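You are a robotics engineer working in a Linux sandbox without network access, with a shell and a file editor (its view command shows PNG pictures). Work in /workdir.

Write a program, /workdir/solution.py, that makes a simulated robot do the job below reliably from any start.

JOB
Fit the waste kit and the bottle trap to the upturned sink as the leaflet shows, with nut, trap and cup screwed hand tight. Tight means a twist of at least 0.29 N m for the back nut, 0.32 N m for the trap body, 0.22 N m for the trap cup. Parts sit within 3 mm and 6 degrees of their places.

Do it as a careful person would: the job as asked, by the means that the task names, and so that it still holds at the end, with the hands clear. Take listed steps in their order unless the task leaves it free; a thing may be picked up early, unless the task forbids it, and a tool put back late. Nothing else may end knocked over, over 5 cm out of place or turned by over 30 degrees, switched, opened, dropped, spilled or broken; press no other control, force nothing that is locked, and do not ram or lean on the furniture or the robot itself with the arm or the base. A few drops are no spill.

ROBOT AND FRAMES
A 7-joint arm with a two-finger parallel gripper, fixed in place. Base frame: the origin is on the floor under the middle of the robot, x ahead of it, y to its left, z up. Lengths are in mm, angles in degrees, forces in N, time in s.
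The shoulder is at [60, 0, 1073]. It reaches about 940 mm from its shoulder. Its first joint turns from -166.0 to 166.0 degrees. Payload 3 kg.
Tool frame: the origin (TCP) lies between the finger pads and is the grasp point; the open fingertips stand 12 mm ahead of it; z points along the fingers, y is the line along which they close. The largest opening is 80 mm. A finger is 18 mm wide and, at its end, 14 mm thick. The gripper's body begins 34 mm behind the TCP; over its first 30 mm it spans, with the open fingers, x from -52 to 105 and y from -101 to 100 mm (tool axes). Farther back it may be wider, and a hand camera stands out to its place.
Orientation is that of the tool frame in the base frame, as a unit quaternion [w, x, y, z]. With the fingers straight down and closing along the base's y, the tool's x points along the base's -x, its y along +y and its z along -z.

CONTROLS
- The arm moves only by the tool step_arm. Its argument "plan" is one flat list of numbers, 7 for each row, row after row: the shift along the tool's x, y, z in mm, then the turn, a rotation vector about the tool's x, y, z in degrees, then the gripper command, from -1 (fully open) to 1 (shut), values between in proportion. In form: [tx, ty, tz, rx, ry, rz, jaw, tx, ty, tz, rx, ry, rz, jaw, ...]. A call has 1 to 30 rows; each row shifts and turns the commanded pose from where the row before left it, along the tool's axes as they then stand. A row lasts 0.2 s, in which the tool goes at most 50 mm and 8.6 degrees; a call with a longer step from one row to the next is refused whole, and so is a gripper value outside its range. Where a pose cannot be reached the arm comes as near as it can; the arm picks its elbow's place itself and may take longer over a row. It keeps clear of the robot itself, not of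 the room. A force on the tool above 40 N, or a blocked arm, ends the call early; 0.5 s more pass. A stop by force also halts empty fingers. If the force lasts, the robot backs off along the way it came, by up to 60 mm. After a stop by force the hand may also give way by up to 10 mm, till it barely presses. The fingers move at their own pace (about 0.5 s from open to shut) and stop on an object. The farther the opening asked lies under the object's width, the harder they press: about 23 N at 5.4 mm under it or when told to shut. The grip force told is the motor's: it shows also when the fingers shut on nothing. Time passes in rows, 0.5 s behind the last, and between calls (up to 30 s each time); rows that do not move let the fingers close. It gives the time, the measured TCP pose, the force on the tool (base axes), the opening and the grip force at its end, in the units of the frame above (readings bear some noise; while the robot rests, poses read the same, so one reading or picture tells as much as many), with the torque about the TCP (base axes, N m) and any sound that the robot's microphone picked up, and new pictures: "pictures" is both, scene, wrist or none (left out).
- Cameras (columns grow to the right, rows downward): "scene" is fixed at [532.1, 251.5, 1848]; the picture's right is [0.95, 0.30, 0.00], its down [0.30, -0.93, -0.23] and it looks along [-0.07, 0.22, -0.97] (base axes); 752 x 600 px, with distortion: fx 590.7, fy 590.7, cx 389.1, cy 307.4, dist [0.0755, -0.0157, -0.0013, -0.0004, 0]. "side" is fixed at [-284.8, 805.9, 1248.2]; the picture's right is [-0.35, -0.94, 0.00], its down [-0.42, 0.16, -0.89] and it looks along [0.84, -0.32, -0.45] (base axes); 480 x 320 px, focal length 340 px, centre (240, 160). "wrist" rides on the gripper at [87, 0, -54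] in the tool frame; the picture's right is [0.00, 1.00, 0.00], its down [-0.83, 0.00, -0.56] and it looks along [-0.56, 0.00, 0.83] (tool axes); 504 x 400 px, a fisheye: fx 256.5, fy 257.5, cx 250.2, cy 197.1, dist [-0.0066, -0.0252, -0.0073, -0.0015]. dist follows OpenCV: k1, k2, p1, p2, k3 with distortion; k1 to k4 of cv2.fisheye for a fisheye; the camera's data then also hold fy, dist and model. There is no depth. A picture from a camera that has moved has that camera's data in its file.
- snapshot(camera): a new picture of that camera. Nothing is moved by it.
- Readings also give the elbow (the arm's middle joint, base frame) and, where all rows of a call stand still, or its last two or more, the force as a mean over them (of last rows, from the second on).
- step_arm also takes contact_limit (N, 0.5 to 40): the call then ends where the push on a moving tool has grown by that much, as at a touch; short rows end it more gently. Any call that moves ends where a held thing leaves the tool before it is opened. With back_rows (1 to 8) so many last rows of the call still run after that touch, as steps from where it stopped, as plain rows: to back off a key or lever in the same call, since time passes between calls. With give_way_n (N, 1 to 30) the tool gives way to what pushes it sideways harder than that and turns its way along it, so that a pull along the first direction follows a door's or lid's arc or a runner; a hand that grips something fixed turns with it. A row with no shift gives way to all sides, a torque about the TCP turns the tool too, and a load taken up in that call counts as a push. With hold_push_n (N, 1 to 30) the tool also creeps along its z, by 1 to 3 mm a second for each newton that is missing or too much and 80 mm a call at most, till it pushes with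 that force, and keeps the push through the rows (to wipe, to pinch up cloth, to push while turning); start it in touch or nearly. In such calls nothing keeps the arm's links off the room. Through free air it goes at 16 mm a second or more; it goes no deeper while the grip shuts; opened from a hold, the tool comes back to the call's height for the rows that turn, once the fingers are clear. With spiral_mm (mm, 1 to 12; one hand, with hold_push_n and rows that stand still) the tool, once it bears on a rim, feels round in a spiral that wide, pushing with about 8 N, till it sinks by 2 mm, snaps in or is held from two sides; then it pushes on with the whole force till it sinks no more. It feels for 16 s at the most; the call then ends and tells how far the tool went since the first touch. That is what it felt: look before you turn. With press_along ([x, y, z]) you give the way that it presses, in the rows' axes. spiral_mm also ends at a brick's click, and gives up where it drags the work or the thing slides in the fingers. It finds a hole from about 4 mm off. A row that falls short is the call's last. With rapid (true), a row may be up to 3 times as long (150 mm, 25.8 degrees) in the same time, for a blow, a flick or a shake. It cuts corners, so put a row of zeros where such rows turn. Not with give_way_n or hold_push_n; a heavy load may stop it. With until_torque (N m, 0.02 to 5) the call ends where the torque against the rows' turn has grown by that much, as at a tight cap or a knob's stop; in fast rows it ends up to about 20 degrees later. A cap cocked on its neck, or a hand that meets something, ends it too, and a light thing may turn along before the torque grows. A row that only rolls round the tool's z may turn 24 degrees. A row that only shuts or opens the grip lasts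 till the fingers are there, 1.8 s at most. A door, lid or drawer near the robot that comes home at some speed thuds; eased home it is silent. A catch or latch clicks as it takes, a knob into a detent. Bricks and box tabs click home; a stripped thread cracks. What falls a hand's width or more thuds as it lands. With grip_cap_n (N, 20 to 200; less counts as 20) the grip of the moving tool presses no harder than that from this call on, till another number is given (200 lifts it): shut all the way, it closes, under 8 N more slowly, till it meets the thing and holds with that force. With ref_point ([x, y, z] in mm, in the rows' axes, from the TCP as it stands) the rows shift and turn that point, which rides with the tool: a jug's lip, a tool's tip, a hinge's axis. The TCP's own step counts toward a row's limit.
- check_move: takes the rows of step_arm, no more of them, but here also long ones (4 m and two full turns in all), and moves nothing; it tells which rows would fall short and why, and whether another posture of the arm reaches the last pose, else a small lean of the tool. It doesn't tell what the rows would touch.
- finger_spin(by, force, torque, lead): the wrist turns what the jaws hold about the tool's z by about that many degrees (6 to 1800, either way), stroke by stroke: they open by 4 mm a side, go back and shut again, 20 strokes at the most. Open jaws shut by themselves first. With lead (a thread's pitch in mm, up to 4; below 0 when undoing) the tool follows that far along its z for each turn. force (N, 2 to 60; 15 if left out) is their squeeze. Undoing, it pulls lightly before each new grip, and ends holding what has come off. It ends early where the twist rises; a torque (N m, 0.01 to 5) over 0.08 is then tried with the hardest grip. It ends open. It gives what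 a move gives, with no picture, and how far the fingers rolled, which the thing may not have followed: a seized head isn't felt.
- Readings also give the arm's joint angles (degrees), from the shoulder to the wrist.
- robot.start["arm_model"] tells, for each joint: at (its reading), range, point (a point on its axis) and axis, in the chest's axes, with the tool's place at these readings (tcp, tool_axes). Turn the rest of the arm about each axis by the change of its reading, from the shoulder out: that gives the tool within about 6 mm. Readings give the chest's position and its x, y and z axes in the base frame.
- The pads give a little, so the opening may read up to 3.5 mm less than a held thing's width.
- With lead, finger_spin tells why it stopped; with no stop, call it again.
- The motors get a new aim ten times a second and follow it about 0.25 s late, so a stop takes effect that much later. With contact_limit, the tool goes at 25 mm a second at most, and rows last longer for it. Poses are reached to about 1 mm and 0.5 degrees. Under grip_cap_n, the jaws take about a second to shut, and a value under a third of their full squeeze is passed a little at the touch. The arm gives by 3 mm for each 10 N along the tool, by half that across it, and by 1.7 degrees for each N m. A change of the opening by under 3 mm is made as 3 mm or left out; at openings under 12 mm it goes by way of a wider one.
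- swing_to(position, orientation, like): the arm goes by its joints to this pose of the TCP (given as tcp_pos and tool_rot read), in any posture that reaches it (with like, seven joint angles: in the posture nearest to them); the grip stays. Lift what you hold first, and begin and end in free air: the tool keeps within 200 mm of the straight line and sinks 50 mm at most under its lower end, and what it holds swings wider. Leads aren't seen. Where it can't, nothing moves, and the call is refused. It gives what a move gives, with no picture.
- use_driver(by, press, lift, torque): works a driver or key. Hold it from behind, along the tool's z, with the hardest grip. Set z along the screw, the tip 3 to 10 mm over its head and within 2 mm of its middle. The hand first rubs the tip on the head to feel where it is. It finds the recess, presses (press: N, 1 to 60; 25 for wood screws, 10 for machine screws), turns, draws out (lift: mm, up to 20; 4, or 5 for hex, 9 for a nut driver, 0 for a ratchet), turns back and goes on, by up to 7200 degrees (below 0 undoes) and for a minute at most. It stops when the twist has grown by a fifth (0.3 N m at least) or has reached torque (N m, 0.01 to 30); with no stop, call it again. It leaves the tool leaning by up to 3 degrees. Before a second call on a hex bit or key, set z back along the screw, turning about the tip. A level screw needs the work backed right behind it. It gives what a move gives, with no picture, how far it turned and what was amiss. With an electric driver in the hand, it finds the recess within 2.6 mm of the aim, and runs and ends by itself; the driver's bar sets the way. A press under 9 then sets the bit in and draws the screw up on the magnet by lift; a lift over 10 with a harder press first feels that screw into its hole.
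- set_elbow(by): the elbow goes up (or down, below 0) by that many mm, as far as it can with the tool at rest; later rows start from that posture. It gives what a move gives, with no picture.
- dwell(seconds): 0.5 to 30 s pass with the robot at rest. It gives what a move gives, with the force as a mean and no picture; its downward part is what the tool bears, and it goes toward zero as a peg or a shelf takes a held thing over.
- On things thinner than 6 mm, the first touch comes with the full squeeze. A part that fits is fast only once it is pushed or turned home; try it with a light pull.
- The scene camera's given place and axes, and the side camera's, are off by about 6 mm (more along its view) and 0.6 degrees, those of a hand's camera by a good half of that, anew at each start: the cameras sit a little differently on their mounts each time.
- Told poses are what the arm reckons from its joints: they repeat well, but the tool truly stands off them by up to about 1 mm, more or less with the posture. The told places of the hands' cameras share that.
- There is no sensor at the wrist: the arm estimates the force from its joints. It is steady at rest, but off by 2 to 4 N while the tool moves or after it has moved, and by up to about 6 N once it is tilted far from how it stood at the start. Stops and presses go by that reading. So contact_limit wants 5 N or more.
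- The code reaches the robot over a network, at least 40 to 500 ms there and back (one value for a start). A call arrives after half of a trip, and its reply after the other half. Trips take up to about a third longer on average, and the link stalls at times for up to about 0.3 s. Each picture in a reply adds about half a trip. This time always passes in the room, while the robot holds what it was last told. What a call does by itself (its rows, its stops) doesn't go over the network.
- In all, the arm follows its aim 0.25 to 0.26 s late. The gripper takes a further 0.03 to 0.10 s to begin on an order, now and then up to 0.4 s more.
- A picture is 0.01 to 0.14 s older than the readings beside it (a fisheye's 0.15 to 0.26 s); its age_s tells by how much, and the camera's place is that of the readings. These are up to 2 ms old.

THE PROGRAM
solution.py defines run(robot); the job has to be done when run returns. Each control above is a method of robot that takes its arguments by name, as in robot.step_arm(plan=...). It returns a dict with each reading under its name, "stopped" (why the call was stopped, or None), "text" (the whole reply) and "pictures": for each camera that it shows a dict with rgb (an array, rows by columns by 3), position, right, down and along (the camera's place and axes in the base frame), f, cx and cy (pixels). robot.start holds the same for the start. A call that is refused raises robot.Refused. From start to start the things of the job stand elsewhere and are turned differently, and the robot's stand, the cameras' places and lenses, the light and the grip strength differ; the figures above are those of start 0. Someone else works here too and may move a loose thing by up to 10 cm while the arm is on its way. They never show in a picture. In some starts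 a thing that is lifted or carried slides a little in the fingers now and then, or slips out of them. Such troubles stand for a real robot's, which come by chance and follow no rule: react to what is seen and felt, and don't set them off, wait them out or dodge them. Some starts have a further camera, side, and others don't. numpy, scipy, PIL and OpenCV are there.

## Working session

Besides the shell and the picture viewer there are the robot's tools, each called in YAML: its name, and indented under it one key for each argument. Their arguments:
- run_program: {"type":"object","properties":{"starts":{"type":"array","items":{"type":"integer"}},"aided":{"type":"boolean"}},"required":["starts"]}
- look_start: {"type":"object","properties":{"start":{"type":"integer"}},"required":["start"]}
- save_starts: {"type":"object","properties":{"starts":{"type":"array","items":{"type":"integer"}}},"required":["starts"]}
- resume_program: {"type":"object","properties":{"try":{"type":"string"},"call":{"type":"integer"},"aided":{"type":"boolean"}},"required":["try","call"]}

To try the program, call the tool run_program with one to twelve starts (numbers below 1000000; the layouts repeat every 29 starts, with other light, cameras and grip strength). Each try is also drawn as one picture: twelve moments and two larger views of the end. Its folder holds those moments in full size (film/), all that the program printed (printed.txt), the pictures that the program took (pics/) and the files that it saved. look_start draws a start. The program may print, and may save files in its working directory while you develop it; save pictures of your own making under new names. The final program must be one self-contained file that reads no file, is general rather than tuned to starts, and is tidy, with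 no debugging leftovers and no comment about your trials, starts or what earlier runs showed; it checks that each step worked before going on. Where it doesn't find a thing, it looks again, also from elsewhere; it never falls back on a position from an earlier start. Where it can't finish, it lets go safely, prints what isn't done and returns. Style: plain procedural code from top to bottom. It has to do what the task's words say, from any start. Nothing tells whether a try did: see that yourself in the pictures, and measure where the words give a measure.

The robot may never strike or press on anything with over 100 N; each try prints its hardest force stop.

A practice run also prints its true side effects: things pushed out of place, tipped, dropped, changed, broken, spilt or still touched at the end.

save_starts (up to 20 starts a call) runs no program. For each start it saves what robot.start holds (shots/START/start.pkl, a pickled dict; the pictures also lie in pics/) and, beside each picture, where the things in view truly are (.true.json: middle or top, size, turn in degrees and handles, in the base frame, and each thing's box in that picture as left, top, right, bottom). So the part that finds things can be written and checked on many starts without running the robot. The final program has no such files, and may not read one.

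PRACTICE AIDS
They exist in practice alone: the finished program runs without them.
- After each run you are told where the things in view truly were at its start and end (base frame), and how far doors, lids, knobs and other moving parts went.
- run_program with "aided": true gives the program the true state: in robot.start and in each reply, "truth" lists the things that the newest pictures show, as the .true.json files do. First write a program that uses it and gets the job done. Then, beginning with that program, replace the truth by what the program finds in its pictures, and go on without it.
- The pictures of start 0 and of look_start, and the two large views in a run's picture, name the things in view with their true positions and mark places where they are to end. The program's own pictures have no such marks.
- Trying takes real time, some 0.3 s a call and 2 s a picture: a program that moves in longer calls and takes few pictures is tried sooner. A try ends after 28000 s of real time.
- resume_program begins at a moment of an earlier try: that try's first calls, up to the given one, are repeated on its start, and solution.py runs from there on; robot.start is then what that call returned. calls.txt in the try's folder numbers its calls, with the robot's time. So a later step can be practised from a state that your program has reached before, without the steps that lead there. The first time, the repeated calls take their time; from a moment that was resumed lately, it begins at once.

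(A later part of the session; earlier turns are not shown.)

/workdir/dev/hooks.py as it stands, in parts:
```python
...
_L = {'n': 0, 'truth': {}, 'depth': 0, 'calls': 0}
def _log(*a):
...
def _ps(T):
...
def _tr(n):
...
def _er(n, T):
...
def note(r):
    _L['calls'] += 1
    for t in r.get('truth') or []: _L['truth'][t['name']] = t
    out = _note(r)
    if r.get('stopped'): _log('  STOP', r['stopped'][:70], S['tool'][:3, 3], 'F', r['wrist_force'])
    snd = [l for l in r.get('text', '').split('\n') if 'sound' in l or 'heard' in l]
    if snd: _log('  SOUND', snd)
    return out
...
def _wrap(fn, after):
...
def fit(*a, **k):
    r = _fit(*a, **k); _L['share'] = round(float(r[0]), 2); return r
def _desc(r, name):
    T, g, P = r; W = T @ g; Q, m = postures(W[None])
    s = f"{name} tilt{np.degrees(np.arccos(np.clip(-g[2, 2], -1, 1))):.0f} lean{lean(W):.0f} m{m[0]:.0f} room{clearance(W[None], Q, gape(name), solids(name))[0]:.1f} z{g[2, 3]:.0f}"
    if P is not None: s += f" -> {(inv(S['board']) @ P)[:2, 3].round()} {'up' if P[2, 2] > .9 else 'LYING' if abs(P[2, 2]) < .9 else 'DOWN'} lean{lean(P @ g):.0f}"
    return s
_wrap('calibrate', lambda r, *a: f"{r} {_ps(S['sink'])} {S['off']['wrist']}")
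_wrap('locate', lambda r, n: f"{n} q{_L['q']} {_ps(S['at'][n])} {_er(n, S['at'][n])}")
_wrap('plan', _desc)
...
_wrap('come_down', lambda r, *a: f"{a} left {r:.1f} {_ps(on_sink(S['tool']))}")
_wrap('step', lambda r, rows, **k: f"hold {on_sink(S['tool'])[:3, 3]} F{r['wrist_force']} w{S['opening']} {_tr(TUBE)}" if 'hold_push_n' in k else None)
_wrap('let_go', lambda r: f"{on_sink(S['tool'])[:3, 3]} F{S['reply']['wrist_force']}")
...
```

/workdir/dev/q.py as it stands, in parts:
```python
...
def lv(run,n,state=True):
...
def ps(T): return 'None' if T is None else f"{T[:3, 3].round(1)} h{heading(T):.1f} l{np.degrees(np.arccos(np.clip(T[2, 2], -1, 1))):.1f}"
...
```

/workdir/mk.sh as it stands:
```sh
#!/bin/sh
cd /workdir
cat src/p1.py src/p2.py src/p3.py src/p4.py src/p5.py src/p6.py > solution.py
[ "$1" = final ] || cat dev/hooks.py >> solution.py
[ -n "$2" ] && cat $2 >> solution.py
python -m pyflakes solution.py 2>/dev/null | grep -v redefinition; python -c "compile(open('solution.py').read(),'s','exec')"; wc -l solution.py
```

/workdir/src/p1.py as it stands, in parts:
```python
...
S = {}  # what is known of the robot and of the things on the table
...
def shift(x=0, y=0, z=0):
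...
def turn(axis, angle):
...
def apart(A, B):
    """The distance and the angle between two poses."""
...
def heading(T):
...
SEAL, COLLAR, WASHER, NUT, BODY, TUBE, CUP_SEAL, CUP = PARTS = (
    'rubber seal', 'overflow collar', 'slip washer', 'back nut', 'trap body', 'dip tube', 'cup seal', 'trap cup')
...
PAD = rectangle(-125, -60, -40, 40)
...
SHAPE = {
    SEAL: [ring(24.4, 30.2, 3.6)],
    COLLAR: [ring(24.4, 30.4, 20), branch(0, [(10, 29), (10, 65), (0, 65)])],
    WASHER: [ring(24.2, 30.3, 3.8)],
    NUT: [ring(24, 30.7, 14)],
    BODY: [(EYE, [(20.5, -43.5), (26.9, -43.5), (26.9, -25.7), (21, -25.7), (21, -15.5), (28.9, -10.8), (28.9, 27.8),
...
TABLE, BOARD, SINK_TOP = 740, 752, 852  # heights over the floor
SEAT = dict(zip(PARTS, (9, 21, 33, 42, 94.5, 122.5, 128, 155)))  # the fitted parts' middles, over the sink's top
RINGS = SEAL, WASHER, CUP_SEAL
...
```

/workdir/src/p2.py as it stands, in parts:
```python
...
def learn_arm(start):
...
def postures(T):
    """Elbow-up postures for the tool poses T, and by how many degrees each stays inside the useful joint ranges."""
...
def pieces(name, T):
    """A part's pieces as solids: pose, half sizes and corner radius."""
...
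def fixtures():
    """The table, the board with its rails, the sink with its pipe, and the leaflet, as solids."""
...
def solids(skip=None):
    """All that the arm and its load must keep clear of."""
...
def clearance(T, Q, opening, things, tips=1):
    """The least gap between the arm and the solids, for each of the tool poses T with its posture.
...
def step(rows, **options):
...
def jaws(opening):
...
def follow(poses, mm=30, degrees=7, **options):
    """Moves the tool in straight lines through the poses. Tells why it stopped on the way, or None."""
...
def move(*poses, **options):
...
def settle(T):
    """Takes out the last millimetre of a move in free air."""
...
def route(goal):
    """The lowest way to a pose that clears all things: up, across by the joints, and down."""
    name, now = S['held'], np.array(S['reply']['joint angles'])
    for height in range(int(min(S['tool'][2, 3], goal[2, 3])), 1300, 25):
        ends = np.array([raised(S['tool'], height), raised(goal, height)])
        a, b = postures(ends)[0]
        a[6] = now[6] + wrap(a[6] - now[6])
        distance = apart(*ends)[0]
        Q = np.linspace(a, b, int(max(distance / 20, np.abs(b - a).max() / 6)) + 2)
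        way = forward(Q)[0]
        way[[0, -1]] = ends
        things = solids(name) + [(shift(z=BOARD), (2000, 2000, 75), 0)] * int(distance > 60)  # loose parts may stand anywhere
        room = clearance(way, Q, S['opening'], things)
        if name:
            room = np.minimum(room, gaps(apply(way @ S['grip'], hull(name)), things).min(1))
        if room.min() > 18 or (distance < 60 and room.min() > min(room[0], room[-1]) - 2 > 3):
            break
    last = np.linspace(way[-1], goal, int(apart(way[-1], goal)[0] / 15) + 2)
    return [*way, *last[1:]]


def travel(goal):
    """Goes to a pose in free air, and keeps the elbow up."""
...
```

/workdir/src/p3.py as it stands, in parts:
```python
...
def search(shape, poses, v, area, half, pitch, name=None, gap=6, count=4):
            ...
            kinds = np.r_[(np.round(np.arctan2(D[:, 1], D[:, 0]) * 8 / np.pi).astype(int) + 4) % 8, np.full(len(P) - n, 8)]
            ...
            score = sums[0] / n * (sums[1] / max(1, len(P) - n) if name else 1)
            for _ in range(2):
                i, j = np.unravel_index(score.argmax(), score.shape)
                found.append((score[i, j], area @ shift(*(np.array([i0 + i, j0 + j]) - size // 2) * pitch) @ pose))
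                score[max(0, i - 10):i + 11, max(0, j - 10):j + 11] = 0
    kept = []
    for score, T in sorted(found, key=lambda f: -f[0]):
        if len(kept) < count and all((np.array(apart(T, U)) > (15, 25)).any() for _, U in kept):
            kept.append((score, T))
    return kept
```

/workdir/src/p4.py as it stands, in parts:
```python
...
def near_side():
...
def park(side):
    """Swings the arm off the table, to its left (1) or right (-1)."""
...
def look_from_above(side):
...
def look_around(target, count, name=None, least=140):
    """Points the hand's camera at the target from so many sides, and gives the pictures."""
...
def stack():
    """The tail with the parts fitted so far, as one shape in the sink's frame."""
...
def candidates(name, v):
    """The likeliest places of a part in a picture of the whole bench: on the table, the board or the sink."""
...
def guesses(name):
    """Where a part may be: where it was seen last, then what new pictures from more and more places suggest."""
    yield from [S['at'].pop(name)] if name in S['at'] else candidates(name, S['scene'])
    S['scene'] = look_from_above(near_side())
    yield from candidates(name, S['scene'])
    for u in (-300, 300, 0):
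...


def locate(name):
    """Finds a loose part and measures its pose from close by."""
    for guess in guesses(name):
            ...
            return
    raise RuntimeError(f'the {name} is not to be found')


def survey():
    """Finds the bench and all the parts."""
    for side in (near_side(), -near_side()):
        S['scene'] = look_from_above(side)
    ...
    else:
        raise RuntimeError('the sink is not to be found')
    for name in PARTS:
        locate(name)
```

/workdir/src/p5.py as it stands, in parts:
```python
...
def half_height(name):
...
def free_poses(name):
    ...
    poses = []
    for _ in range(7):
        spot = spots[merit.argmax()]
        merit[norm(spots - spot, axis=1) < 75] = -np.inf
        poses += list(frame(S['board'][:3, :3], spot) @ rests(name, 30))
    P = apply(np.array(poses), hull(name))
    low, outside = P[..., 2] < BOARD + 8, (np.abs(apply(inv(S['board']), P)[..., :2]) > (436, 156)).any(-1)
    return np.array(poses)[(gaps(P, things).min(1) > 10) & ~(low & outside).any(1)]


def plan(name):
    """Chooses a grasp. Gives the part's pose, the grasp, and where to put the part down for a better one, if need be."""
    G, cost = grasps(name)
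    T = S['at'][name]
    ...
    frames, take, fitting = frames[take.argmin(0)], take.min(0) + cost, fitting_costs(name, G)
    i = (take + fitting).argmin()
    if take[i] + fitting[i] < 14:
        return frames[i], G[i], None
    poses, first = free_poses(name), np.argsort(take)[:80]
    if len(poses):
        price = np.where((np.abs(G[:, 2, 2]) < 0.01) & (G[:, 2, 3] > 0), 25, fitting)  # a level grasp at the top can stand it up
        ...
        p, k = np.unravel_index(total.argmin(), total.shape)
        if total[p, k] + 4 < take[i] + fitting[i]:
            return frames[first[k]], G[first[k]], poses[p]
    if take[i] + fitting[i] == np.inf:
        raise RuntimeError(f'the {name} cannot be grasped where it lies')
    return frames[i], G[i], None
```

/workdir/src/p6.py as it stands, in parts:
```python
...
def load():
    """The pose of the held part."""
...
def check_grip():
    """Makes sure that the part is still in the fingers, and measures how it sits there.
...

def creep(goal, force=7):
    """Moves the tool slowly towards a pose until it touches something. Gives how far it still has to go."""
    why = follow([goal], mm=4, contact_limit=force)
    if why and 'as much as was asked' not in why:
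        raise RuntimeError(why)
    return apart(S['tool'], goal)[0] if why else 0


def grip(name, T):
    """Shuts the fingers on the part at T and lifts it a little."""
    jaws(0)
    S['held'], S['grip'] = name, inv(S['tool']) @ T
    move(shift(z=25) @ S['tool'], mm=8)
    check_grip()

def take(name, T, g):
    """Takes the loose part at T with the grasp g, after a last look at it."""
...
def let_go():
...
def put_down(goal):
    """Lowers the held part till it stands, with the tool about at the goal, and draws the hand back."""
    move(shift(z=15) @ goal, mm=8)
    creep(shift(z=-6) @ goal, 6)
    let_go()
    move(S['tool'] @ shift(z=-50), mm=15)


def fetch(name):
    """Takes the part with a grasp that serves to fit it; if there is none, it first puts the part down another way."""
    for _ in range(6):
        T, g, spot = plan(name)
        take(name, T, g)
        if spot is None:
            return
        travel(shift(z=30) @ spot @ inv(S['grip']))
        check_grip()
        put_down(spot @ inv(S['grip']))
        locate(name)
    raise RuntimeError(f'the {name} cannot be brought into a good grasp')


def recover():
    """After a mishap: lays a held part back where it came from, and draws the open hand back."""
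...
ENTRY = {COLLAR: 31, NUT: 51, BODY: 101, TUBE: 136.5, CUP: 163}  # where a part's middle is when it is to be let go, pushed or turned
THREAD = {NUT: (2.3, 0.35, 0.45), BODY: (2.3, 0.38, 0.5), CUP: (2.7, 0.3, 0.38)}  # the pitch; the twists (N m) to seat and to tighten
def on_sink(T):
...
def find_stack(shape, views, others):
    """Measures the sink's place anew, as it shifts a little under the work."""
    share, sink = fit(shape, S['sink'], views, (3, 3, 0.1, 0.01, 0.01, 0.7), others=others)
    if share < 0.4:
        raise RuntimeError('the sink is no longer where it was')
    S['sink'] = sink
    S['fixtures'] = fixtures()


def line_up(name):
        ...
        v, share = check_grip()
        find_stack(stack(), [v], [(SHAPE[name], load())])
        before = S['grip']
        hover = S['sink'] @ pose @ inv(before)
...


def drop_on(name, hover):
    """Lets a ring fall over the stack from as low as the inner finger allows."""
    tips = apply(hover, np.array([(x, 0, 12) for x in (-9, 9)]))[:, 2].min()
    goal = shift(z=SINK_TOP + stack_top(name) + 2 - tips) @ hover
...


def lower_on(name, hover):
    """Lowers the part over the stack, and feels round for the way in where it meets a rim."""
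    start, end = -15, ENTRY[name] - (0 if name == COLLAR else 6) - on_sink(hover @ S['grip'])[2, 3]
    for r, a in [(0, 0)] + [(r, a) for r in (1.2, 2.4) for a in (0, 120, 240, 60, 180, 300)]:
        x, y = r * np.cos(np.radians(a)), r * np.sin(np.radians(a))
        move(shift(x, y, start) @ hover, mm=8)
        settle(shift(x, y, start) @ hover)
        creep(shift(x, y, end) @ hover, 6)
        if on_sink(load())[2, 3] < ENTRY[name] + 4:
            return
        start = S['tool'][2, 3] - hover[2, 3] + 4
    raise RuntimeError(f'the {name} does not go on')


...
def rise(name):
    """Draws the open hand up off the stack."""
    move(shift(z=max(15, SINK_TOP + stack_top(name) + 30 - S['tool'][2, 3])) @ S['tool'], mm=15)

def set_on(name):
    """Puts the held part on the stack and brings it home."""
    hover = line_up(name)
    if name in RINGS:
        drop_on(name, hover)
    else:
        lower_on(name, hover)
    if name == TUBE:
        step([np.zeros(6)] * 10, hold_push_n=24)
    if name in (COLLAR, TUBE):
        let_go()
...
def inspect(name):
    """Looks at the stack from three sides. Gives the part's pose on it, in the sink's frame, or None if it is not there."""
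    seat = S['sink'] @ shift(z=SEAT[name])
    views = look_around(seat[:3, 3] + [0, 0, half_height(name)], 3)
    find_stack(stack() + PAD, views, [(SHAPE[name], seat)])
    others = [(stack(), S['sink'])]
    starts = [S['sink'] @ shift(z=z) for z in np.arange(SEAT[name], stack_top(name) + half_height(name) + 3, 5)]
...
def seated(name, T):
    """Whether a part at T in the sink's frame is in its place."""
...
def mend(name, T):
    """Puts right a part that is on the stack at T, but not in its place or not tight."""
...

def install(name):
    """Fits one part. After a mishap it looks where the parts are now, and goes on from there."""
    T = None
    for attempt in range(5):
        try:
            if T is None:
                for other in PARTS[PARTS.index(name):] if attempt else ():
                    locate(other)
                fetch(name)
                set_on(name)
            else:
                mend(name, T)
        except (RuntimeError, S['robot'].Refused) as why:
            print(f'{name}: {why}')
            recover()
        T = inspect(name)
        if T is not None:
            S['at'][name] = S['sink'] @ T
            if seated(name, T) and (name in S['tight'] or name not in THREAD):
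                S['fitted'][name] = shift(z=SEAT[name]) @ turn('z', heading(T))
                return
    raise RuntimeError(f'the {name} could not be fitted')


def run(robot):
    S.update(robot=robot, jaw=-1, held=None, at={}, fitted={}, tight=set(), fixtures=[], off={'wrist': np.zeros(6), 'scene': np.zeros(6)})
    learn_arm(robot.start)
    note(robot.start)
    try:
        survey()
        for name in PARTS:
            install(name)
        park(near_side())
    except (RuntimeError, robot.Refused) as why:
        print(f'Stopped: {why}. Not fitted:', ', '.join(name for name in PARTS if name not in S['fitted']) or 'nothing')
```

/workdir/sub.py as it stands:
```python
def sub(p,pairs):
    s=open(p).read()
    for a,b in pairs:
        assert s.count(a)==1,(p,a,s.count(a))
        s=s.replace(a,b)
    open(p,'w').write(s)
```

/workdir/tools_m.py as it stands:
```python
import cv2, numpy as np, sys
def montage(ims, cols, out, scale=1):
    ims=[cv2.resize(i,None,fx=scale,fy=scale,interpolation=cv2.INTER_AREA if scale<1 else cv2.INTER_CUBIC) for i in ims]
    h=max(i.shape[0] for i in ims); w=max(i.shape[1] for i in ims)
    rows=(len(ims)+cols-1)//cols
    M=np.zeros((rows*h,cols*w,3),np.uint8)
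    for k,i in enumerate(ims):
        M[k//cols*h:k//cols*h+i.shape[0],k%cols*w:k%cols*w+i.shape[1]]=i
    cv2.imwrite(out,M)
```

```bash
cd /workdir && cat > tmp/x1.py <<'E'

def run(robot):
    S.update(robot=robot, jaw=1, held=None, at={}, fitted={}, tight=set(), fixtures=[], off={'wrist': np.zeros(6), 'scene': np.zeros(6)})
    note(robot.start)
    def rep(tag):
        r = step([np.zeros(6)], pictures='both')
        t = _L['truth'].get(BODY); c = _L['truth'].get(CUP_SEAL)
        print(tag, r['t'], r['tcp_pos'], r['gripper_width'], r['wrist_force'], t['centre'], t['yaw'], t['tilt'], c['centre'])
    rep('start')
    jaws(63.6); rep('open')
    for k in range(4):
        move(S['tool'] @ shift(z=-12.5), mm=15); rep('back')
E
./mk.sh dev tmp/x1.py
```

```text
1330 solution.py
```

resume_program:
  try: "022_start115"
  call: 191
  aided: true

```text
start 115: the program ran to its end; ended at 572 s after 11 calls; force stops 0; side effects: none; picture: runs/023_start115/film.png
truly, at the start (base frame, mm): rubber seal middle [290.0, 587.0, 762.0], turned -45.0 degrees; overflow collar middle [252.0, 787.0, 762.0], turned -110.0 degrees; slip washer middle [361.0, 658.0, 762.0], turned -45.0 degrees; dip tube middle [851.0, 281.0, 789.0], turned 68.0 degrees; cup seal middle [651.0, 226.0, 762.0], turned -45.0 degrees; back nut middle [214.0, 534.0, 759.0], turned -138.0 degrees; trap body middle [754.0, 60.0, 776.0], turned 31.0 degrees; trap cup middle [744.0, 194.0, 777.0], turned -148.0 degrees; upturned sink middle [533.0, 471.0, 835.0], turned -45.0 degrees; sink kit board middle [509.0, 453.0, 750.0], turned -45.0 degrees
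truly, at the end (base frame, mm): rubber seal middle [530.0, 474.0, 861.0], turned -166.0 degrees; overflow collar middle [543.0, 460.0, 873.0], turned -45.0 degrees; slip washer middle [530.0, 475.0, 885.0], turned -163.0 degrees; dip tube middle [851.0, 281.0, 789.0], turned 68.0 degrees; cup seal middle [651.0, 226.0, 762.0], turned -45.0 degrees; back nut middle [530.0, 474.0, 894.0], turned -116.0 degrees; trap body middle [645.0, 154.0, 795.0], turned 105.0 degrees; trap cup middle [744.0, 194.0, 777.0], turned -148.0 degrees; upturned sink middle [532.0, 472.0, 835.0], turned -45.0 degrees; sink kit board middle [509.0, 453.0, 750.0], turned -45.0 degrees
start 563.1 [646.1, 135.8, 843.2] 52.4 [0.1, 1.8, 2.6] [645.0, 155.0, 796.0] 105.0 0 [651.0, 226.0, 762.0]
open 565.0 [646.1, 135.8, 843.2] 63.5 [0.5, 2.2, 2.2] [645.0, 154.0, 795.0] 105.0 0 [651.0, 226.0, 762.0]
back 566.7 [638.6, 127.8, 848.0] 63.5 [2.0, 3.4, 1.3] [645.0, 154.0, 795.0] 105.0 0 [651.0, 226.0, 762.0]
back 568.4 [630.4, 119.1, 853.0] 63.5 [2.7, 2.6, 0.5] [645.0, 154.0, 795.0] 105.0 0 [651.0, 226.0, 762.0]
back 570.1 [622.9, 110.2, 858.1] 63.5 [2.5, 2.5, 1.5] [645.0, 154.0, 795.0] 105.0 0 [651.0, 226.0, 762.0]
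back 571.8 [615.5, 102.1, 862.8] 63.5 [1.6, 3.2, 0.9] [645.0, 154.0, 795.0] 105.0 0 [651.0, 226.0, 762.0]
```

```bash
cd /workdir && cat > tmp/a.py <<'E'
exec(open('dev/q.py').read())
for run,n,p in (('022_start115',56,[646.2,135.6,843.2]),('022_start116',61,[620.5,236.4,838.1])):
    v2=lv(run,n+1); goal=v2['hand'][0]
    v=lv(run,n)
    T=S['tool'].copy(); T[:3,3]=p
    body=T@S['grip']; S['held']=None; S['at'].pop(BODY)
    S['tool']=T@shift(z=-50); S['opening']=63.6
    way=np.array(route(goal))
    Q=postures(way)[0]
    print(run,S['reply'],ps(body))
    c=clearance(way,Q,63.6,list(pieces(BODY,body)))
    for W,x,q in zip(way,c,Q): print(ps(W),round(x,1),q.round())
E
OMP_NUM_THREADS=1 python tmp/a.py
```

```text
022_start115 {'joint angles': [-1.2, 23.9, 7.4, 128.8, 127.8, 45.8, -158.4]} [650.4 140.  797.1] h104.9 l0.2
[613.6 102.9 862.4] h-136.1 l112.6 25.5 [  -3.   21.    5.  135.  126.   50. -160.]
[610.9 112.2 862.3] h-137.7 l114.2 15.2 [  -3.   21.    5.  134.  120.   50. -155.]
[607.9 120.4 861.8] h-138.5 l116.0 7.2 [  -2.   22.    5.  133.  114.   49. -149.]
[604.8 127.3 861.1] h-138.5 l118.0 2.5 [  -1.   22.    5.  132.  108.   49. -144.]
[601.8 133.  860.2] h-137.9 l120.3 -1.6 [  -1.   22.    4.  132.  102.   48. -139.]
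[599.  137.6 859.3] h-136.8 l122.7 -4.3 [  -0.   22.    4.  131.   96.   48. -133.]
[596.5 141.1 858.3] h-135.4 l125.4 -6.9 [   1.   22.    4.  130.   90.   47. -128.]
[594.5 143.6 857.3] h-133.8 l128.2 -9.3 [   1.   22.    4.  129.   84.   47. -123.]
[593.1 145.2 856.4] h-132.1 l131.2 -8.4 [   2.   22.    4.  128.   78.   46. -117.]
[592.4 145.9 855.7] h-130.3 l134.3 -7.3 [   3.   22.    3.  127.   72.   46. -112.]
[592.4 145.8 855.3] h-128.6 l137.6 -8.5 [   4.   22.    3.  126.   65.   45. -106.]
[593.2 145.2 855.2] h-126.9 l141.0 -9.4 [   4.   22.    3.  125.   59.   45. -101.]
[594.9 144.1 855.5] h-125.3 l144.6 -9.6 [  5.  23.   3. 124.  53.  44. -96.]
[597.4 142.6 856.2] h-123.9 l148.2 -8.9 [  6.  23.   2. 123.  47.  44. -90.]
[600.8 140.9 857.4] h-122.7 l152.0 -7.4 [  7.  23.   2. 123.  41.  44. -85.]
[605.1 139.1 859.2] h-121.7 l155.8 -5.1 [  8.  23.   2. 122.  36.  43. -79.]
[610.2 137.3 861.6] h-120.8 l159.7 -3.7 [  9.  23.   2. 121.  30.  43. -74.]
[616.1 135.7 864.6] h-120.2 l163.7 1.3 [  9.  23.   1. 120.  24.  42. -69.]
[622.7 134.4 868.3] h-119.8 l167.7 7.6 [ 10.  23.   1. 119.  18.  42. -63.]
[630.  133.4 872.6] h-119.6 l171.8 15.0 [ 11.  23.   1. 118.  12.  41. -58.]
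[637.9 133.  877.6] h-119.6 l176.0 22.9 [ 12.  23.   0. 117.   6.  41. -53.]
[646.3 133.1 883.2] h-119.7 l179.9 30.5 [ 13.  24.  -0. 116.  -0.  40. -47.]
[646.3 133.1 883.2] h-119.7 l179.9 30.5 [ 13.  24.  -0. 116.  -0.  40. -47.]
022_start116 {'joint angles': [53.5, 35.0, -16.4, 127.2, -122.1, 71.9, -10.2]} [627.  235.1 795.1] h74.5 l0.1
[572.1 249.1 938. ] h-108.7 l90.0 82.7 [  46.   20.   -4.  137. -121.   77.  -18.]
[575.7 232.6 934.5] h13.8 l92.6 73.3 [  45.   20.   -4.  136. -115.   75.  -23.]
[577.6 217.7 930.5] h10.2 l95.5 66.7 [  44.   20.   -4.  135. -109.   74.  -27.]
[578.1 204.5 926.1] h5.1 l98.6 62.6 [  43.   20.   -4.  134. -103.   72.  -32.]
[577.6 193.2 921.5] h-0.2 l102.0 56.1 [ 42.  20.  -4. 132. -98.  71. -37.]
[576.3 183.9 916.8] h-5.2 l105.6 46.6 [ 41.  20.  -4. 131. -92.  70. -41.]
[574.4 176.6 912.1] h-9.9 l109.4 38.0 [ 40.  20.  -3. 130. -86.  68. -46.]
[572.3 171.4 907.6] h-14.3 l113.4 31.6 [ 39.  20.  -3. 129. -80.  67. -50.]
[570.3 168.2 903.5] h-18.4 l117.5 27.1 [ 37.  20.  -3. 128. -75.  66. -55.]
[568.6 166.9 899.9] h-22.2 l121.8 24.2 [ 36.  20.  -3. 126. -69.  64. -59.]
[567.5 167.5 896.9] h-25.7 l126.2 22.7 [ 35.  20.  -3. 125. -63.  63. -64.]
[567.1 169.7 894.7] h-28.8 l130.8 23.0 [ 34.  20.  -3. 124. -57.  62. -68.]
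[567.7 173.3 893.4] h-31.7 l135.4 25.2 [ 33.  20.  -2. 123. -52.  60. -73.]
[569.4 178.2 893.2] h-34.3 l140.2 27.8 [ 32.  20.  -2. 121. -46.  59. -77.]
[572.4 184.1 894.2] h-36.6 l145.0 27.2 [ 31.  20.  -2. 120. -40.  58. -82.]
[576.7 190.7 896.4] h-38.5 l149.9 29.9 [ 29.  20.  -2. 119. -34.  56. -86.]
[582.5 197.7 899.9] h-40.2 l154.8 35.0 [ 28.  20.  -1. 118. -29.  55. -91.]
[589.6 204.9 904.8] h-41.7 l159.8 41.9 [ 27.  20.  -1. 117. -23.  54. -95.]
[598.1 211.9 911.1] h-42.8 l164.8 50.6 [  26.   20.   -1.  115.  -17.   52. -100.]
[608.  218.5 918.7] h-43.7 l169.8 61.2 [  24.   20.   -1.  114.  -11.   51. -104.]
[619.  224.4 927.7] h-44.3 l174.9 73.4 [  23.   20.   -0.  113.   -6.   49. -109.]
[631.3 229.3 938. ] h-44.7 l179.9 87.3 [  22.   20.   -0.  112.   -0.   48. -113.]
[631.3 229.3 924. ] h-44.7 l179.9 73.3 [  22.   22.   -0.  112.   -0.   46. -113.]
[631.3 229.3 910. ] h-44.7 l179.9 59.3 [  22.   23.   -0.  112.   -0.   45. -113.]
[631.3 229.3 895.9] h-44.7 l179.9 45.2 [  22.   24.   -0.  113.   -0.   43. -113.]
[631.3 229.3 881.9] h-44.7 l179.9 31.2 [  22.   26.   -0.  113.   -0.   42. -113.]
```

```bash
cd /workdir && cat > tmp/x1.py <<'E'

def run(robot):
    d = _pk.load(open('/workdir/runs/022_start116/v061.pkl', 'rb')); S.update(d['S']); S['robot'] = robot
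    goal = _pk.load(open('/workdir/runs/022_start116/v062.pkl', 'rb'))['hand'][0]
    note(robot.start)
    def rep(tag):
        r = step([np.zeros(6)], pictures='both')
        t = _L['truth'].get(BODY); c = _L['truth'].get(CUP_SEAL)
        print(tag, r['t'], r['tcp_pos'], r['gripper_width'], r['wrist_force'], t['centre'], t['yaw'], t['tilt'], c['centre'], r['joint angles'])
    rep('start')
    let_go(); rep('open')
    move(S['tool'] @ shift(z=-50), mm=15); rep('back')
    S['at'].pop(BODY)
    way = route(goal)
    for k in range(0, len(way), 6):
        move(*way[k:k + 6]); rep(k)
E
./mk.sh dev tmp/x1.py; sed -n 215,222p runs/022_start116/calls.txt
```

```text
1334 solution.py
215 603.9 s step_arm
216 606.9 s step_arm
217 608.9 s step_arm
218 610.0 s step_arm
219 611.4 s step_arm
220 618.0 s step_arm
221 618.8 s step_arm
222 623.1 s step_arm
```

resume_program:
  try: "022_start116"
  call: 217
  aided: true

```text
start 116: the program ran to its end; ended at 628 s after 15 calls; force stops 0; side effects: none; picture: runs/024_start116/film.png
truly, at the start (base frame, mm): rubber seal middle [254.0, 693.0, 762.0], turned -45.0 degrees; overflow collar middle [185.0, 622.0, 762.0], turned 120.0 degrees; slip washer middle [325.0, 764.0, 762.0], turned -45.0 degrees; dip tube middle [793.0, 285.0, 789.0], turned 2.0 degrees; cup seal middle [615.0, 333.0, 762.0], turned -45.0 degrees; back nut middle [322.0, 480.0, 758.0], turned 58.0 degrees; trap body middle [722.0, 459.0, 780.0], turned -138.0 degrees; trap cup middle [708.0, 176.0, 777.0], turned 0.0 degrees
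truly, at the end (base frame, mm): rubber seal middle [494.0, 580.0, 861.0], turned 16.0 degrees; overflow collar middle [508.0, 568.0, 873.0], turned -46.0 degrees; slip washer middle [495.0, 580.0, 885.0], turned 18.0 degrees; dip tube middle [793.0, 285.0, 789.0], turned 2.0 degrees; cup seal middle [615.0, 333.0, 762.0], turned -45.0 degrees; back nut middle [495.0, 580.0, 894.0], turned -69.0 degrees; trap body middle [685.0, 282.0, 795.0], turned 62.0 degrees; trap cup middle [708.0, 176.0, 777.0], turned 0.0 degrees; upturned sink middle [497.0, 577.0, 835.0], turned -45.0 degrees; sink kit board middle [474.0, 559.0, 750.0], turned -45.0 degrees
start 609.8 [620.4, 236.2, 838.0] 53.0 [0.2, 2.2, 2.7] [630.0, 250.0, 796.0] 76.0 1 [615.0, 333.0, 762.0] [52.9, 39.4, -15.6, 125.0, -122.3, 72.0, -8.8]
open 611.8 [620.4, 236.2, 838.0] 64.0 [0.4, 1.9, 2.1] [630.0, 244.0, 796.0] 74.0 1 [615.0, 333.0, 762.0] [52.9, 39.4, -15.6, 125.0, -122.3, 72.0, -8.8]
back 614.1 [572.3, 247.9, 838.7] 64.0 [2.0, 1.8, 0.8] [627.0, 244.0, 795.0] 60.0 0 [615.0, 333.0, 762.0] [56.3, 36.6, -13.3, 130.7, -118.3, 75.9, -8.2]
0 617.6 [576.9, 184.3, 916.8] 64.0 [-0.7, 2.5, 0.7] [627.0, 244.0, 795.0] 60.0 0 [615.0, 333.0, 762.0] [51.1, 20.2, -14.6, 131.4, -90.3, 65.8, -41.3]
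6 620.5 [568.7, 168.5, 896.4] 64.0 [0.7, 1.6, 1.2] [627.0, 244.0, 795.0] 60.0 0 [615.0, 333.0, 762.0] [41.7, 19.9, -11.0, 124.6, -55.9, 58.9, -69.5]
12 623.3 [590.0, 204.3, 905.4] 64.0 [-0.8, -1.7, 0.6] [685.0, 282.0, 795.0] 62.0 0 [615.0, 333.0, 762.0] [29.2, 20.2, -3.7, 116.5, -21.9, 53.3, -96.5]
18 626.1 [632.0, 228.9, 910.2] 64.0 [-0.4, -1.5, 0.2] [685.0, 282.0, 795.0] 62.0 0 [615.0, 333.0, 762.0] [19.6, 23.0, 2.4, 112.3, -1.2, 44.8, -112.8]
24 628.1 [631.0, 229.4, 881.7] 64.0 [-0.2, -1.0, 0.4] [685.0, 282.0, 795.0] 62.0 0 [615.0, 333.0, 762.0] [21.4, 25.7, 0.5, 112.8, -0.2, 41.5, -113.3]
```

```bash
cd /workdir && grep -h -A3 " hold " runs/022_start{95,98,99}/log.txt | cut -c1-170; grep -n "washer DONE" -A48 runs/022_start120/log.txt | grep -v STOP | cut -c1-170; for f in runs/02[12]*/log.txt; do echo $f $(grep -c "creep left.*part \[ *-\?[0-9]\.[0-9]" $f); done
```

```text
   913 c286   step hold [  2.   -1.  157.7] F[-5.7, -4.0, 24.8] w32.2 TRUE [528.0, 401.0, 974.0] y110.0 t180 v79
   914 c287   let_go [  2.2  -0.6 157.7] F[-2.1, -0.9, -0.5] v79
   917 c289   recover  v79
   930 c295    find_stack s0.7 [527.4 402.1 852. ] h-44.6 l0.0 TRUE [530.0, 399.0, 835.0] y-45.0 t0 v82
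--
   776 c248   step hold [  0.1   1.  157.8] F[-3.2, -7.1, 24.2] w32.2 TRUE [388.0, 544.0, 974.0] y-166.0 t0 v70
   778 c249   let_go [  0.2   1.2 157.8] F[0.7, 0.0, 1.0] v70
   780 c251   recover  v70
   797 c259    find_stack s0.69 [388.8 543.1 851.9] h-45.3 l0.0 TRUE [391.0, 541.0, 835.0] y-45.0 t0 v73
--
   877 c280   step hold [  0.5   0.2 158.1] F[-5.3, -2.3, 22.6] w32.2 TRUE [390.0, 403.0, 974.0] y103.0 t0 v70
   879 c281   let_go [  0.4   0.1 158. ] F[-2.9, 1.7, 0.4] v70
   882 c283   recover  v70
   902 c293    find_stack s0.73 [389.6 403.5 852.1] h-45.1 l0.0 TRUE [392.0, 401.0, 835.0] y-45.0 t0 v73
57:   397 c183  install === slip washer DONE cpu 44 v50
58-   397 c183   plan back nut tilt0 lean0 m28 room1.5 z7 v50
59-   410 c188    creep left 0.0  v51
60-   414 c192    check_grip s0.64 w60.5 [ 0.1 -0.4  6.9] h120.3 l179.5 err [-0.2 -0.5 -0. ] y-5.0 t0 v52
61-   426 c195   check_grip s0.53 w60.5 [0.3 0.3 7. ] h120.3 l179.9 err [-0.3  0.  -0.4] y-155.0 t0 v53
62-   426 c195   find_stack s0.67 [494.9 508.9 852. ] h-45.5 l0.0 TRUE [498.0, 506.0, 835.0] y-45.0 t0 v53
63-   429 c197   check_grip s0.58 w60.5 [0.5 0.6 7. ] h120.3 l179.4 err [-0.7 -0.4 -0.1] y-156.0 t0 v54
65-   436 c202   creep left 12.4 part [ 0.3  0.1 57.4] h-149.8 l0.2 v54
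67-   439 c206   creep left 12.4 part [ 0.4  0.1 57.4] h-149.8 l0.1 v54
69-   444 c211   creep left 12.6 part [-0.8  0.7 57.6] h-150.0 l0.4 v54
71-   449 c216   creep left 12.5 part [-0.1 -0.8 57.5] h-149.8 l0.2 v54
73-   453 c221   creep left 16.3 part [-0.9  1.2 61.3] h-150.3 l0.2 v54
75-   458 c226   creep left 12.5 part [-0.5 -0.9 57.5] h-149.8 l0.3 v54
77-   460 c228   creep left 14.7 part [ 1.1 -0.1 59.7] h-150.3 l0.2 v54
79-   464 c233   creep left 16.1 part [ 1.1  1.4 61.1] h-149.7 l0.1 v54
81-   467 c236   creep left 16.2 part [-2.5  0.1 61.2] h-150.3 l0.1 v54
83-   470 c239   creep left 14.7 part [ 1.  -2.1 59.7] h-149.7 l0.3 v54
85-   474 c244   creep left 17.0 part [-0.7  2.4 62. ] h-149.9 l0.4 v54
87-   479 c249   creep left 14.0 part [-1.3 -1.7 59. ] h-150.3 l0.7 v54
89-   484 c254   creep left 16.2 part [ 1.7 -0.9 61.2] h-150.2 l0.1 v54
91-   495 c258     creep left 14.3 part [-392.4 -134.6  -85.1] h1.0 l0.4 v54
92-   496 c259     let_go [-392.6 -134.9  -78.1] F[-2.1, 1.1, 0.8] v54
93-   497 c260    put_down [122.8 693.9 824. ] h75.8 l179.6 v54
94-   497 c260   recover  v54
95-   514 c266    find_stack s0.71 [494.2 507.5 852.1] h-45.2 l0.0 TRUE [497.0, 505.0, 835.0] y-45.0 t0 v57
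96-   514 c266   inspect back nut q0.27 None TRUE [123.0, 694.0, 759.0] y0.0 t0 v57
97-   527 c270   locate back nut q0.79 [122.4 693.9 758.5] h-44.5 l0.0 err [-0.6 -0.1 -0.5] y0.0 t0 v59
98-   546 c276   locate trap body q0.7 [846.3 273.4 781.3] h-158.0 l85.3 err [-0.7 -0.3  0.2] y-158.0 t85 v61
99-   560 c280   locate dip tube q0.9 [541.4 215.6 789.4] h-44.5 l0.0 err [-0.6 -0.4  0.4] y64.0 t0 v63
100-   570 c284   locate cup seal q0.72 [615.3 260.8 761.3] h-44.5 l0.0 err [-0.7 -0.2 -0.7] y-45.0 t0 v65
101-   579 c288   locate trap cup q0.76 [718.3 287.9 777.1] h-44.5 l0.0 err [-0.7 -0.1  0.1] y44.0 t0 v67
102-   579 c288   plan back nut tilt0 lean0 m28 room1.5 z7 v67
103-   598 c295    creep left 0.0  v68
104-   604 c301    check_grip s0.64 w60.8 [ 0.6 -0.5  6.9] h120.1 l179.3 err [-0.1 -0.4 -0.2] y-1.0 t0 v69
105-   616 c304   check_grip s0.56 w60.8 [0.9 0.6 6.7] h120.1 l179.2 err [-0.1 -0.4 -0.2] y-151.0 t0 v70
runs/021_start87/log.txt 1
runs/021_start88/log.txt 6
runs/021_start91/log.txt 2
runs/021_start96/log.txt 6
runs/022_start109/log.txt 5
runs/022_start110/log.txt 3
runs/022_start111/log.txt 5
runs/022_start113/log.txt 5
runs/022_start115/log.txt 2
runs/022_start116/log.txt 2
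runs/022_start120/log.txt 16
runs/022_start95/log.txt 5
runs/022_start98/log.txt 5
runs/022_start99/log.txt 5
```

```bash
cd /workdir && cp -r src tmp/src_022 && cat > tmp/e.py <<'E'
import sys; sys.path.insert(0,'/workdir')
from sub import sub
sub('src/p2.py',[
("""        distance = apart(*ends)[0]
        Q = np.linspace""","""        distance, angle = apart(*ends)
        Q = np.linspace"""),
("""        things = solids(name) + [(shift(z=BOARD), (2000, 2000, 75), 0)] * int(distance > 60)  # loose parts may stand anywhere
""","""        hop = distance < 60 and angle < 25
        things = solids(name) + ([] if hop else [(shift(z=BOARD), (2000, 2000, 85), 0)])  # loose parts may stand anywhere
"""),
("(distance < 60 and room.min()","(hop and room.min()"),
])
sub('src/p4.py',[
("""    yield from [S['at'].pop(name)] if name in S['at'] else candidates(name, S['scene'])
    S['scene'] = look_from_above(near_side())
""","""    yield from [S['at'][name]] if name in S['at'] else candidates(name, S['scene'])
    S['scene'] = look_from_above(near_side())
    S['at'].pop(name, None)
"""),
('''    """Finds a loose part and measures its pose from close by."""''','''    """Finds a loose part and measures its pose from close by. One that is not found is struck off the known ones."""'''),
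("""    raise RuntimeError(f'the {name} is not to be found')


def survey():
    \"\"\"Finds the bench and all the parts.\"\"\"
""","""

def find_sink():
    \"\"\"Finds the bench in a picture from above, and the sink's tail on it from close by.\"\"\"
"""),
("""            break
    else:
        raise RuntimeError('the sink is not to be found')
    for name in PARTS:
        locate(name)
""","""            return
    raise RuntimeError('the sink is not to be found')
"""),
])
sub('src/p5.py',[
('''def plan(name):
    """Chooses a grasp. Gives the part's pose, the grasp, and where to put the part down for a better one, if need be."""
''','''def plan(name, aside=False):
    """Chooses a grasp for a part that is to be fitted, or only to be put aside. Gives None if there is none.

    Else it gives the part's pose, the grasp, and where to put the part down again (None if it can be fitted at once).
    """
'''),
("""    i = (take + fitting).argmin()
    if take[i] + fitting[i] < 14:
        return frames[i], G[i], None
""","""    i = (take + fitting).argmin()
    direct = np.inf if aside else take[i] + fitting[i]
    if direct < 14:
        return frames[i], G[i], None
"""),
("if total[p, k] + 4 < take[i] + fitting[i]:","if total[p, k] + 4 < direct:"),
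("""    if take[i] + fitting[i] == np.inf:
        raise RuntimeError(f'the {name} cannot be grasped where it lies')
    return frames[i], G[i], None
""","""    return (frames[i], G[i], None) if direct < np.inf else None
"""),
])
sub('src/p6.py',[
('''def creep(goal, force=7):
    """Moves the tool slowly towards a pose until it touches something. Gives how far it still has to go."""
    why = follow([goal], mm=4, contact_limit=force)
    if why and 'as much as was asked' not in why:
        raise RuntimeError(why)
    return apart(S['tool'], goal)[0] if why else 0
''','''def creep(goal, force=7):
    """Moves the tool slowly towards a pose until it feels a touch twice in one place. Gives how far it still has to go."""
    left = np.inf
    for _ in range(4):
        why = follow([goal], mm=4, contact_limit=force)
        if not why:
            return 0
        if 'as much as was asked' not in why:
            raise RuntimeError(why)
        before, left = left, apart(S['tool'], goal)[0]
        if before - left < 1:
            break
    return left
'''),
("""    creep(shift(z=-6) @ goal, 6)
    let_go()
    move(S['tool'] @ shift(z=-50), mm=15)
""","""    creep(shift(z=-6) @ goal)
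    move(shift(z=1) @ S['tool'])
    let_go()
    move(shift(z=20) @ S['tool'] @ shift(z=-30), mm=12)


def relocate(name, spot):
    \"\"\"Puts the held part down in that pose, and looks how it has come to rest.\"\"\"
    travel(shift(z=30) @ spot @ inv(S['grip']))
    check_grip()
    put_down(spot @ inv(S['grip']))
    locate(name)


def make_room(name):
    \"\"\"Puts aside the nearest of the loose parts around one that cannot be grasped.\"\"\"
    distance = {other: apart(T, S['at'][name])[0] for other, T in S['at'].items() if other != name and other not in S['fitted']}
    for other in sorted(distance, key=distance.get):
        way = distance[other] < 170 and plan(other, aside=True)
        if way:
            take(other, *way[:2])
            return relocate(other, way[2])
    raise RuntimeError(f'the {name} cannot be grasped where it lies')
"""),
("""    for _ in range(6):
        T, g, spot = plan(name)
        take(name, T, g)
        if spot is None:
            return
        travel(shift(z=30) @ spot @ inv(S['grip']))
        check_grip()
        put_down(spot @ inv(S['grip']))
        locate(name)
""","""    for _ in range(7):
        if name not in S['at']:
            raise RuntimeError(f'the {name} is not to be found')
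        way = plan(name)
        if not way:
            make_room(name)
            continue
        take(name, *way[:2])
        if way[2] is None:
            return
        relocate(name, way[2])
"""),
('''    """Measures the sink's place anew, as it shifts a little under the work."""
    share, sink = fit(shape, S['sink'], views, (3, 3, 0.1, 0.01, 0.01, 0.7), others=others)
    if share < 0.4:
        raise RuntimeError('the sink is no longer where it was')
    S['sink'] = sink
    S['fixtures'] = fixtures()
''','''    """Measures the sink's place anew, as it shifts a little under the work. Tells whether it is still about there."""
    share, sink = fit(shape, S['sink'], views, (3, 3, 0.1, 0.01, 0.01, 0.7), others=others)
    if share > 0.4:
        S['sink'] = sink
        S['fixtures'] = fixtures()
    return share > 0.4
'''),
("""        find_stack(stack(), [v], [(SHAPE[name], load())])
""","""        if not find_stack(stack(), [v], [(SHAPE[name], load())]):
            raise RuntimeError('the sink is no longer where it was')
"""),
('''def drop_on(name, hover):
    """Lets a ring fall over the stack from as low as the inner finger allows."""
''','''def drop_on(name):
    """Lets a ring fall over the stack from as low as the inner finger allows."""
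    hover = line_up(name)
'''),
('''def lower_on(name, hover):
    """Lowers the part over the stack, and feels round for the way in where it meets a rim."""
    start, end = -15, ENTRY[name] - (0 if name == COLLAR else 6) - on_sink(hover @ S['grip'])[2, 3]
    for r, a in [(0, 0)] + [(r, a) for r in (1.2, 2.4) for a in (0, 120, 240, 60, 180, 300)]:
        x, y = r * np.cos(np.radians(a)), r * np.sin(np.radians(a))
        move(shift(x, y, start) @ hover, mm=8)
        settle(shift(x, y, start) @ hover)
        creep(shift(x, y, end) @ hover, 6)
        if on_sink(load())[2, 3] < ENTRY[name] + 4:
            return
        start = S['tool'][2, 3] - hover[2, 3] + 4
''','''def press(force, **options):
    """Presses the held part straight down, and takes the load off the arm again."""
    step([np.zeros(6)] * 10, hold_push_n=force, press_along=[float(-x) for x in S['tool'][2, :3]], **options)


def lower_on(name):
    """Lowers the part over the stack, and feels round for the way in where it meets a rim."""
    for _ in range(3):
        hover = line_up(name)
        move(shift(z=-15) @ hover, mm=8)
        settle(shift(z=-15) @ hover)
        creep(shift(z=ENTRY[name] - (0 if name == COLLAR else 6) - on_sink(hover @ S['grip'])[2, 3]) @ hover)
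        if on_sink(load())[2, 3] > ENTRY[name] + 4:
            press(9, spiral_mm=3)
        if on_sink(load())[2, 3] < ENTRY[name] + 4:
            return
        follow([shift(z=hover[2, 3] - S['tool'][2, 3]) @ S['tool']], mm=8)
'''),
("""    move(shift(z=max(15, SINK_TOP""","""    follow([shift(z=max(15, SINK_TOP"""),
("""- S['tool'][2, 3])) @ S['tool'], mm=15)""","""- S['tool'][2, 3])) @ S['tool']], mm=15)"""),
("""    hover = line_up(name)
    if name in RINGS:
        drop_on(name, hover)
    else:
        lower_on(name, hover)
    if name == TUBE:
        step([np.zeros(6)] * 10, hold_push_n=24)
""","""    if name in RINGS:
        drop_on(name)
    else:
        lower_on(name)
    if name == TUBE:
        press(24)
"""),
("""    seat = S['sink'] @ shift(z=SEAT[name])
    views = look_around(seat[:3, 3] + [0, 0, half_height(name)], 3)
    find_stack(stack() + PAD, views, [(SHAPE[name], seat)])
""","""    for _ in range(2):
        seat = S['sink'] @ shift(z=SEAT[name])
        views = look_around(seat[:3, 3] + [0, 0, half_height(name)], 3)
        if find_stack(stack() + PAD, views, [(SHAPE[name], seat)]):
            break
        find_sink()
"""),
])
s=open('src/p6.py').read()
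s=s[:s.index('def install(name):')]+'''def install(name):
    """Fits one part. After each try it looks where things are now, and goes on from there."""
    mishap = False
    for attempt in range(8):
        try:
            if mishap:
                recover()
            mishap, T = False, inspect(name) if attempt else None
            if T is None:
                for other in PARTS[PARTS.index(name):]:
                    if attempt or other not in S['at']:
                        locate(other)
                fetch(name)
                set_on(name)
                continue
            S['at'][name] = S['sink'] @ T
            if seated(name, T) and (name in S['tight'] or name not in THREAD):
                S['fitted'][name] = shift(z=SEAT[name]) @ turn('z', heading(T))
                return
            mend(name, T)
        except (RuntimeError, S['robot'].Refused) as why:
            print(f'{name}: {why}')
            mishap = True
    if mishap:
        recover()
    raise RuntimeError(f'the {name} could not be fitted')


def run(robot):
    S.update(robot=robot, jaw=-1, held=None, at={}, fitted={}, tight=set(), fixtures=[], off={'wrist': np.zeros(6), 'scene': np.zeros(6)})
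    learn_arm(robot.start)
    note(robot.start)
    try:
        find_sink()
        for name in PARTS:
            install(name)
        park(near_side())
    except (RuntimeError, robot.Refused) as why:
        print(f'Stopped: {why}. Not fitted:', ', '.join(name for name in PARTS if name not in S['fitted']) or 'nothing')
        if S['held']:
            creep(shift(z=BOARD - S['tool'][2, 3]) @ S['tool'])
            let_go()
        follow([shift(z=80) @ S['tool']], mm=10)
'''
open('src/p6.py','w').write(s)
sub('dev/hooks.py',[
("""f"{n} q{_L['q']} {_ps(S['at'][n])} {_er(n, S['at'][n])}")""","""f"{n} q{_L['q']} {_ps(S['at'].get(n))} {_er(n, S['at'].get(n))}")"""),
("""def _desc(r, name):
    T, g""","""def _desc(r, name, **k):
    if r is None: return f'{name} NO GRASP {k}'
    T, g"""),
("""_wrap('step', lambda r, rows, **k: f"hold {on_sink(S['tool'])[:3, 3]} F{r['wrist_force']} w{S['opening']} {_tr(TUBE)}" if 'hold_push_n' in k else None)""",
"""_wrap('press', lambda r, *a, **k: f"{a} {k} part {_ps(on_sink(load()))} F{S['reply']['wrist_force']} w{S['opening']} {[l for l in S['reply']['text'].split(chr(10)) if 'touch' in l or 'spiral' in l]}")
_wrap('rise', lambda r, n: f"{on_sink(S['tool'])[:3, 3]}")"""),
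("""    if r.get('stopped'): _log""","""    if r.get('stopped') and 'as much as was asked' not in r['stopped'] and 'torque asked' not in r['stopped']: _log"""),
])
E
python tmp/e.py && cat > tmp/x1.py <<'E'

_line_up = line_up
_cnt = {}
def line_up(name):
    hover = _line_up(name)
    _cnt[name] = _cnt.get(name, 0) + 1
    if _cnt[name] == 1 and name not in RINGS:
        a = np.random.default_rng(int(abs(S['sink'][0, 3] * 100))).uniform(0, 6.28)
        r = 2.0 if name != CUP else 2.5
        d = shift(r * np.cos(a), r * np.sin(a))
        S['sink'] = d @ S['sink']
        _log('INJECT', name, on_sink(d @ S['sink'])[:2, 3])
        return d @ hover
    return hover
E
./mk.sh dev tmp/x1.py
```

```text
1381 solution.py
```

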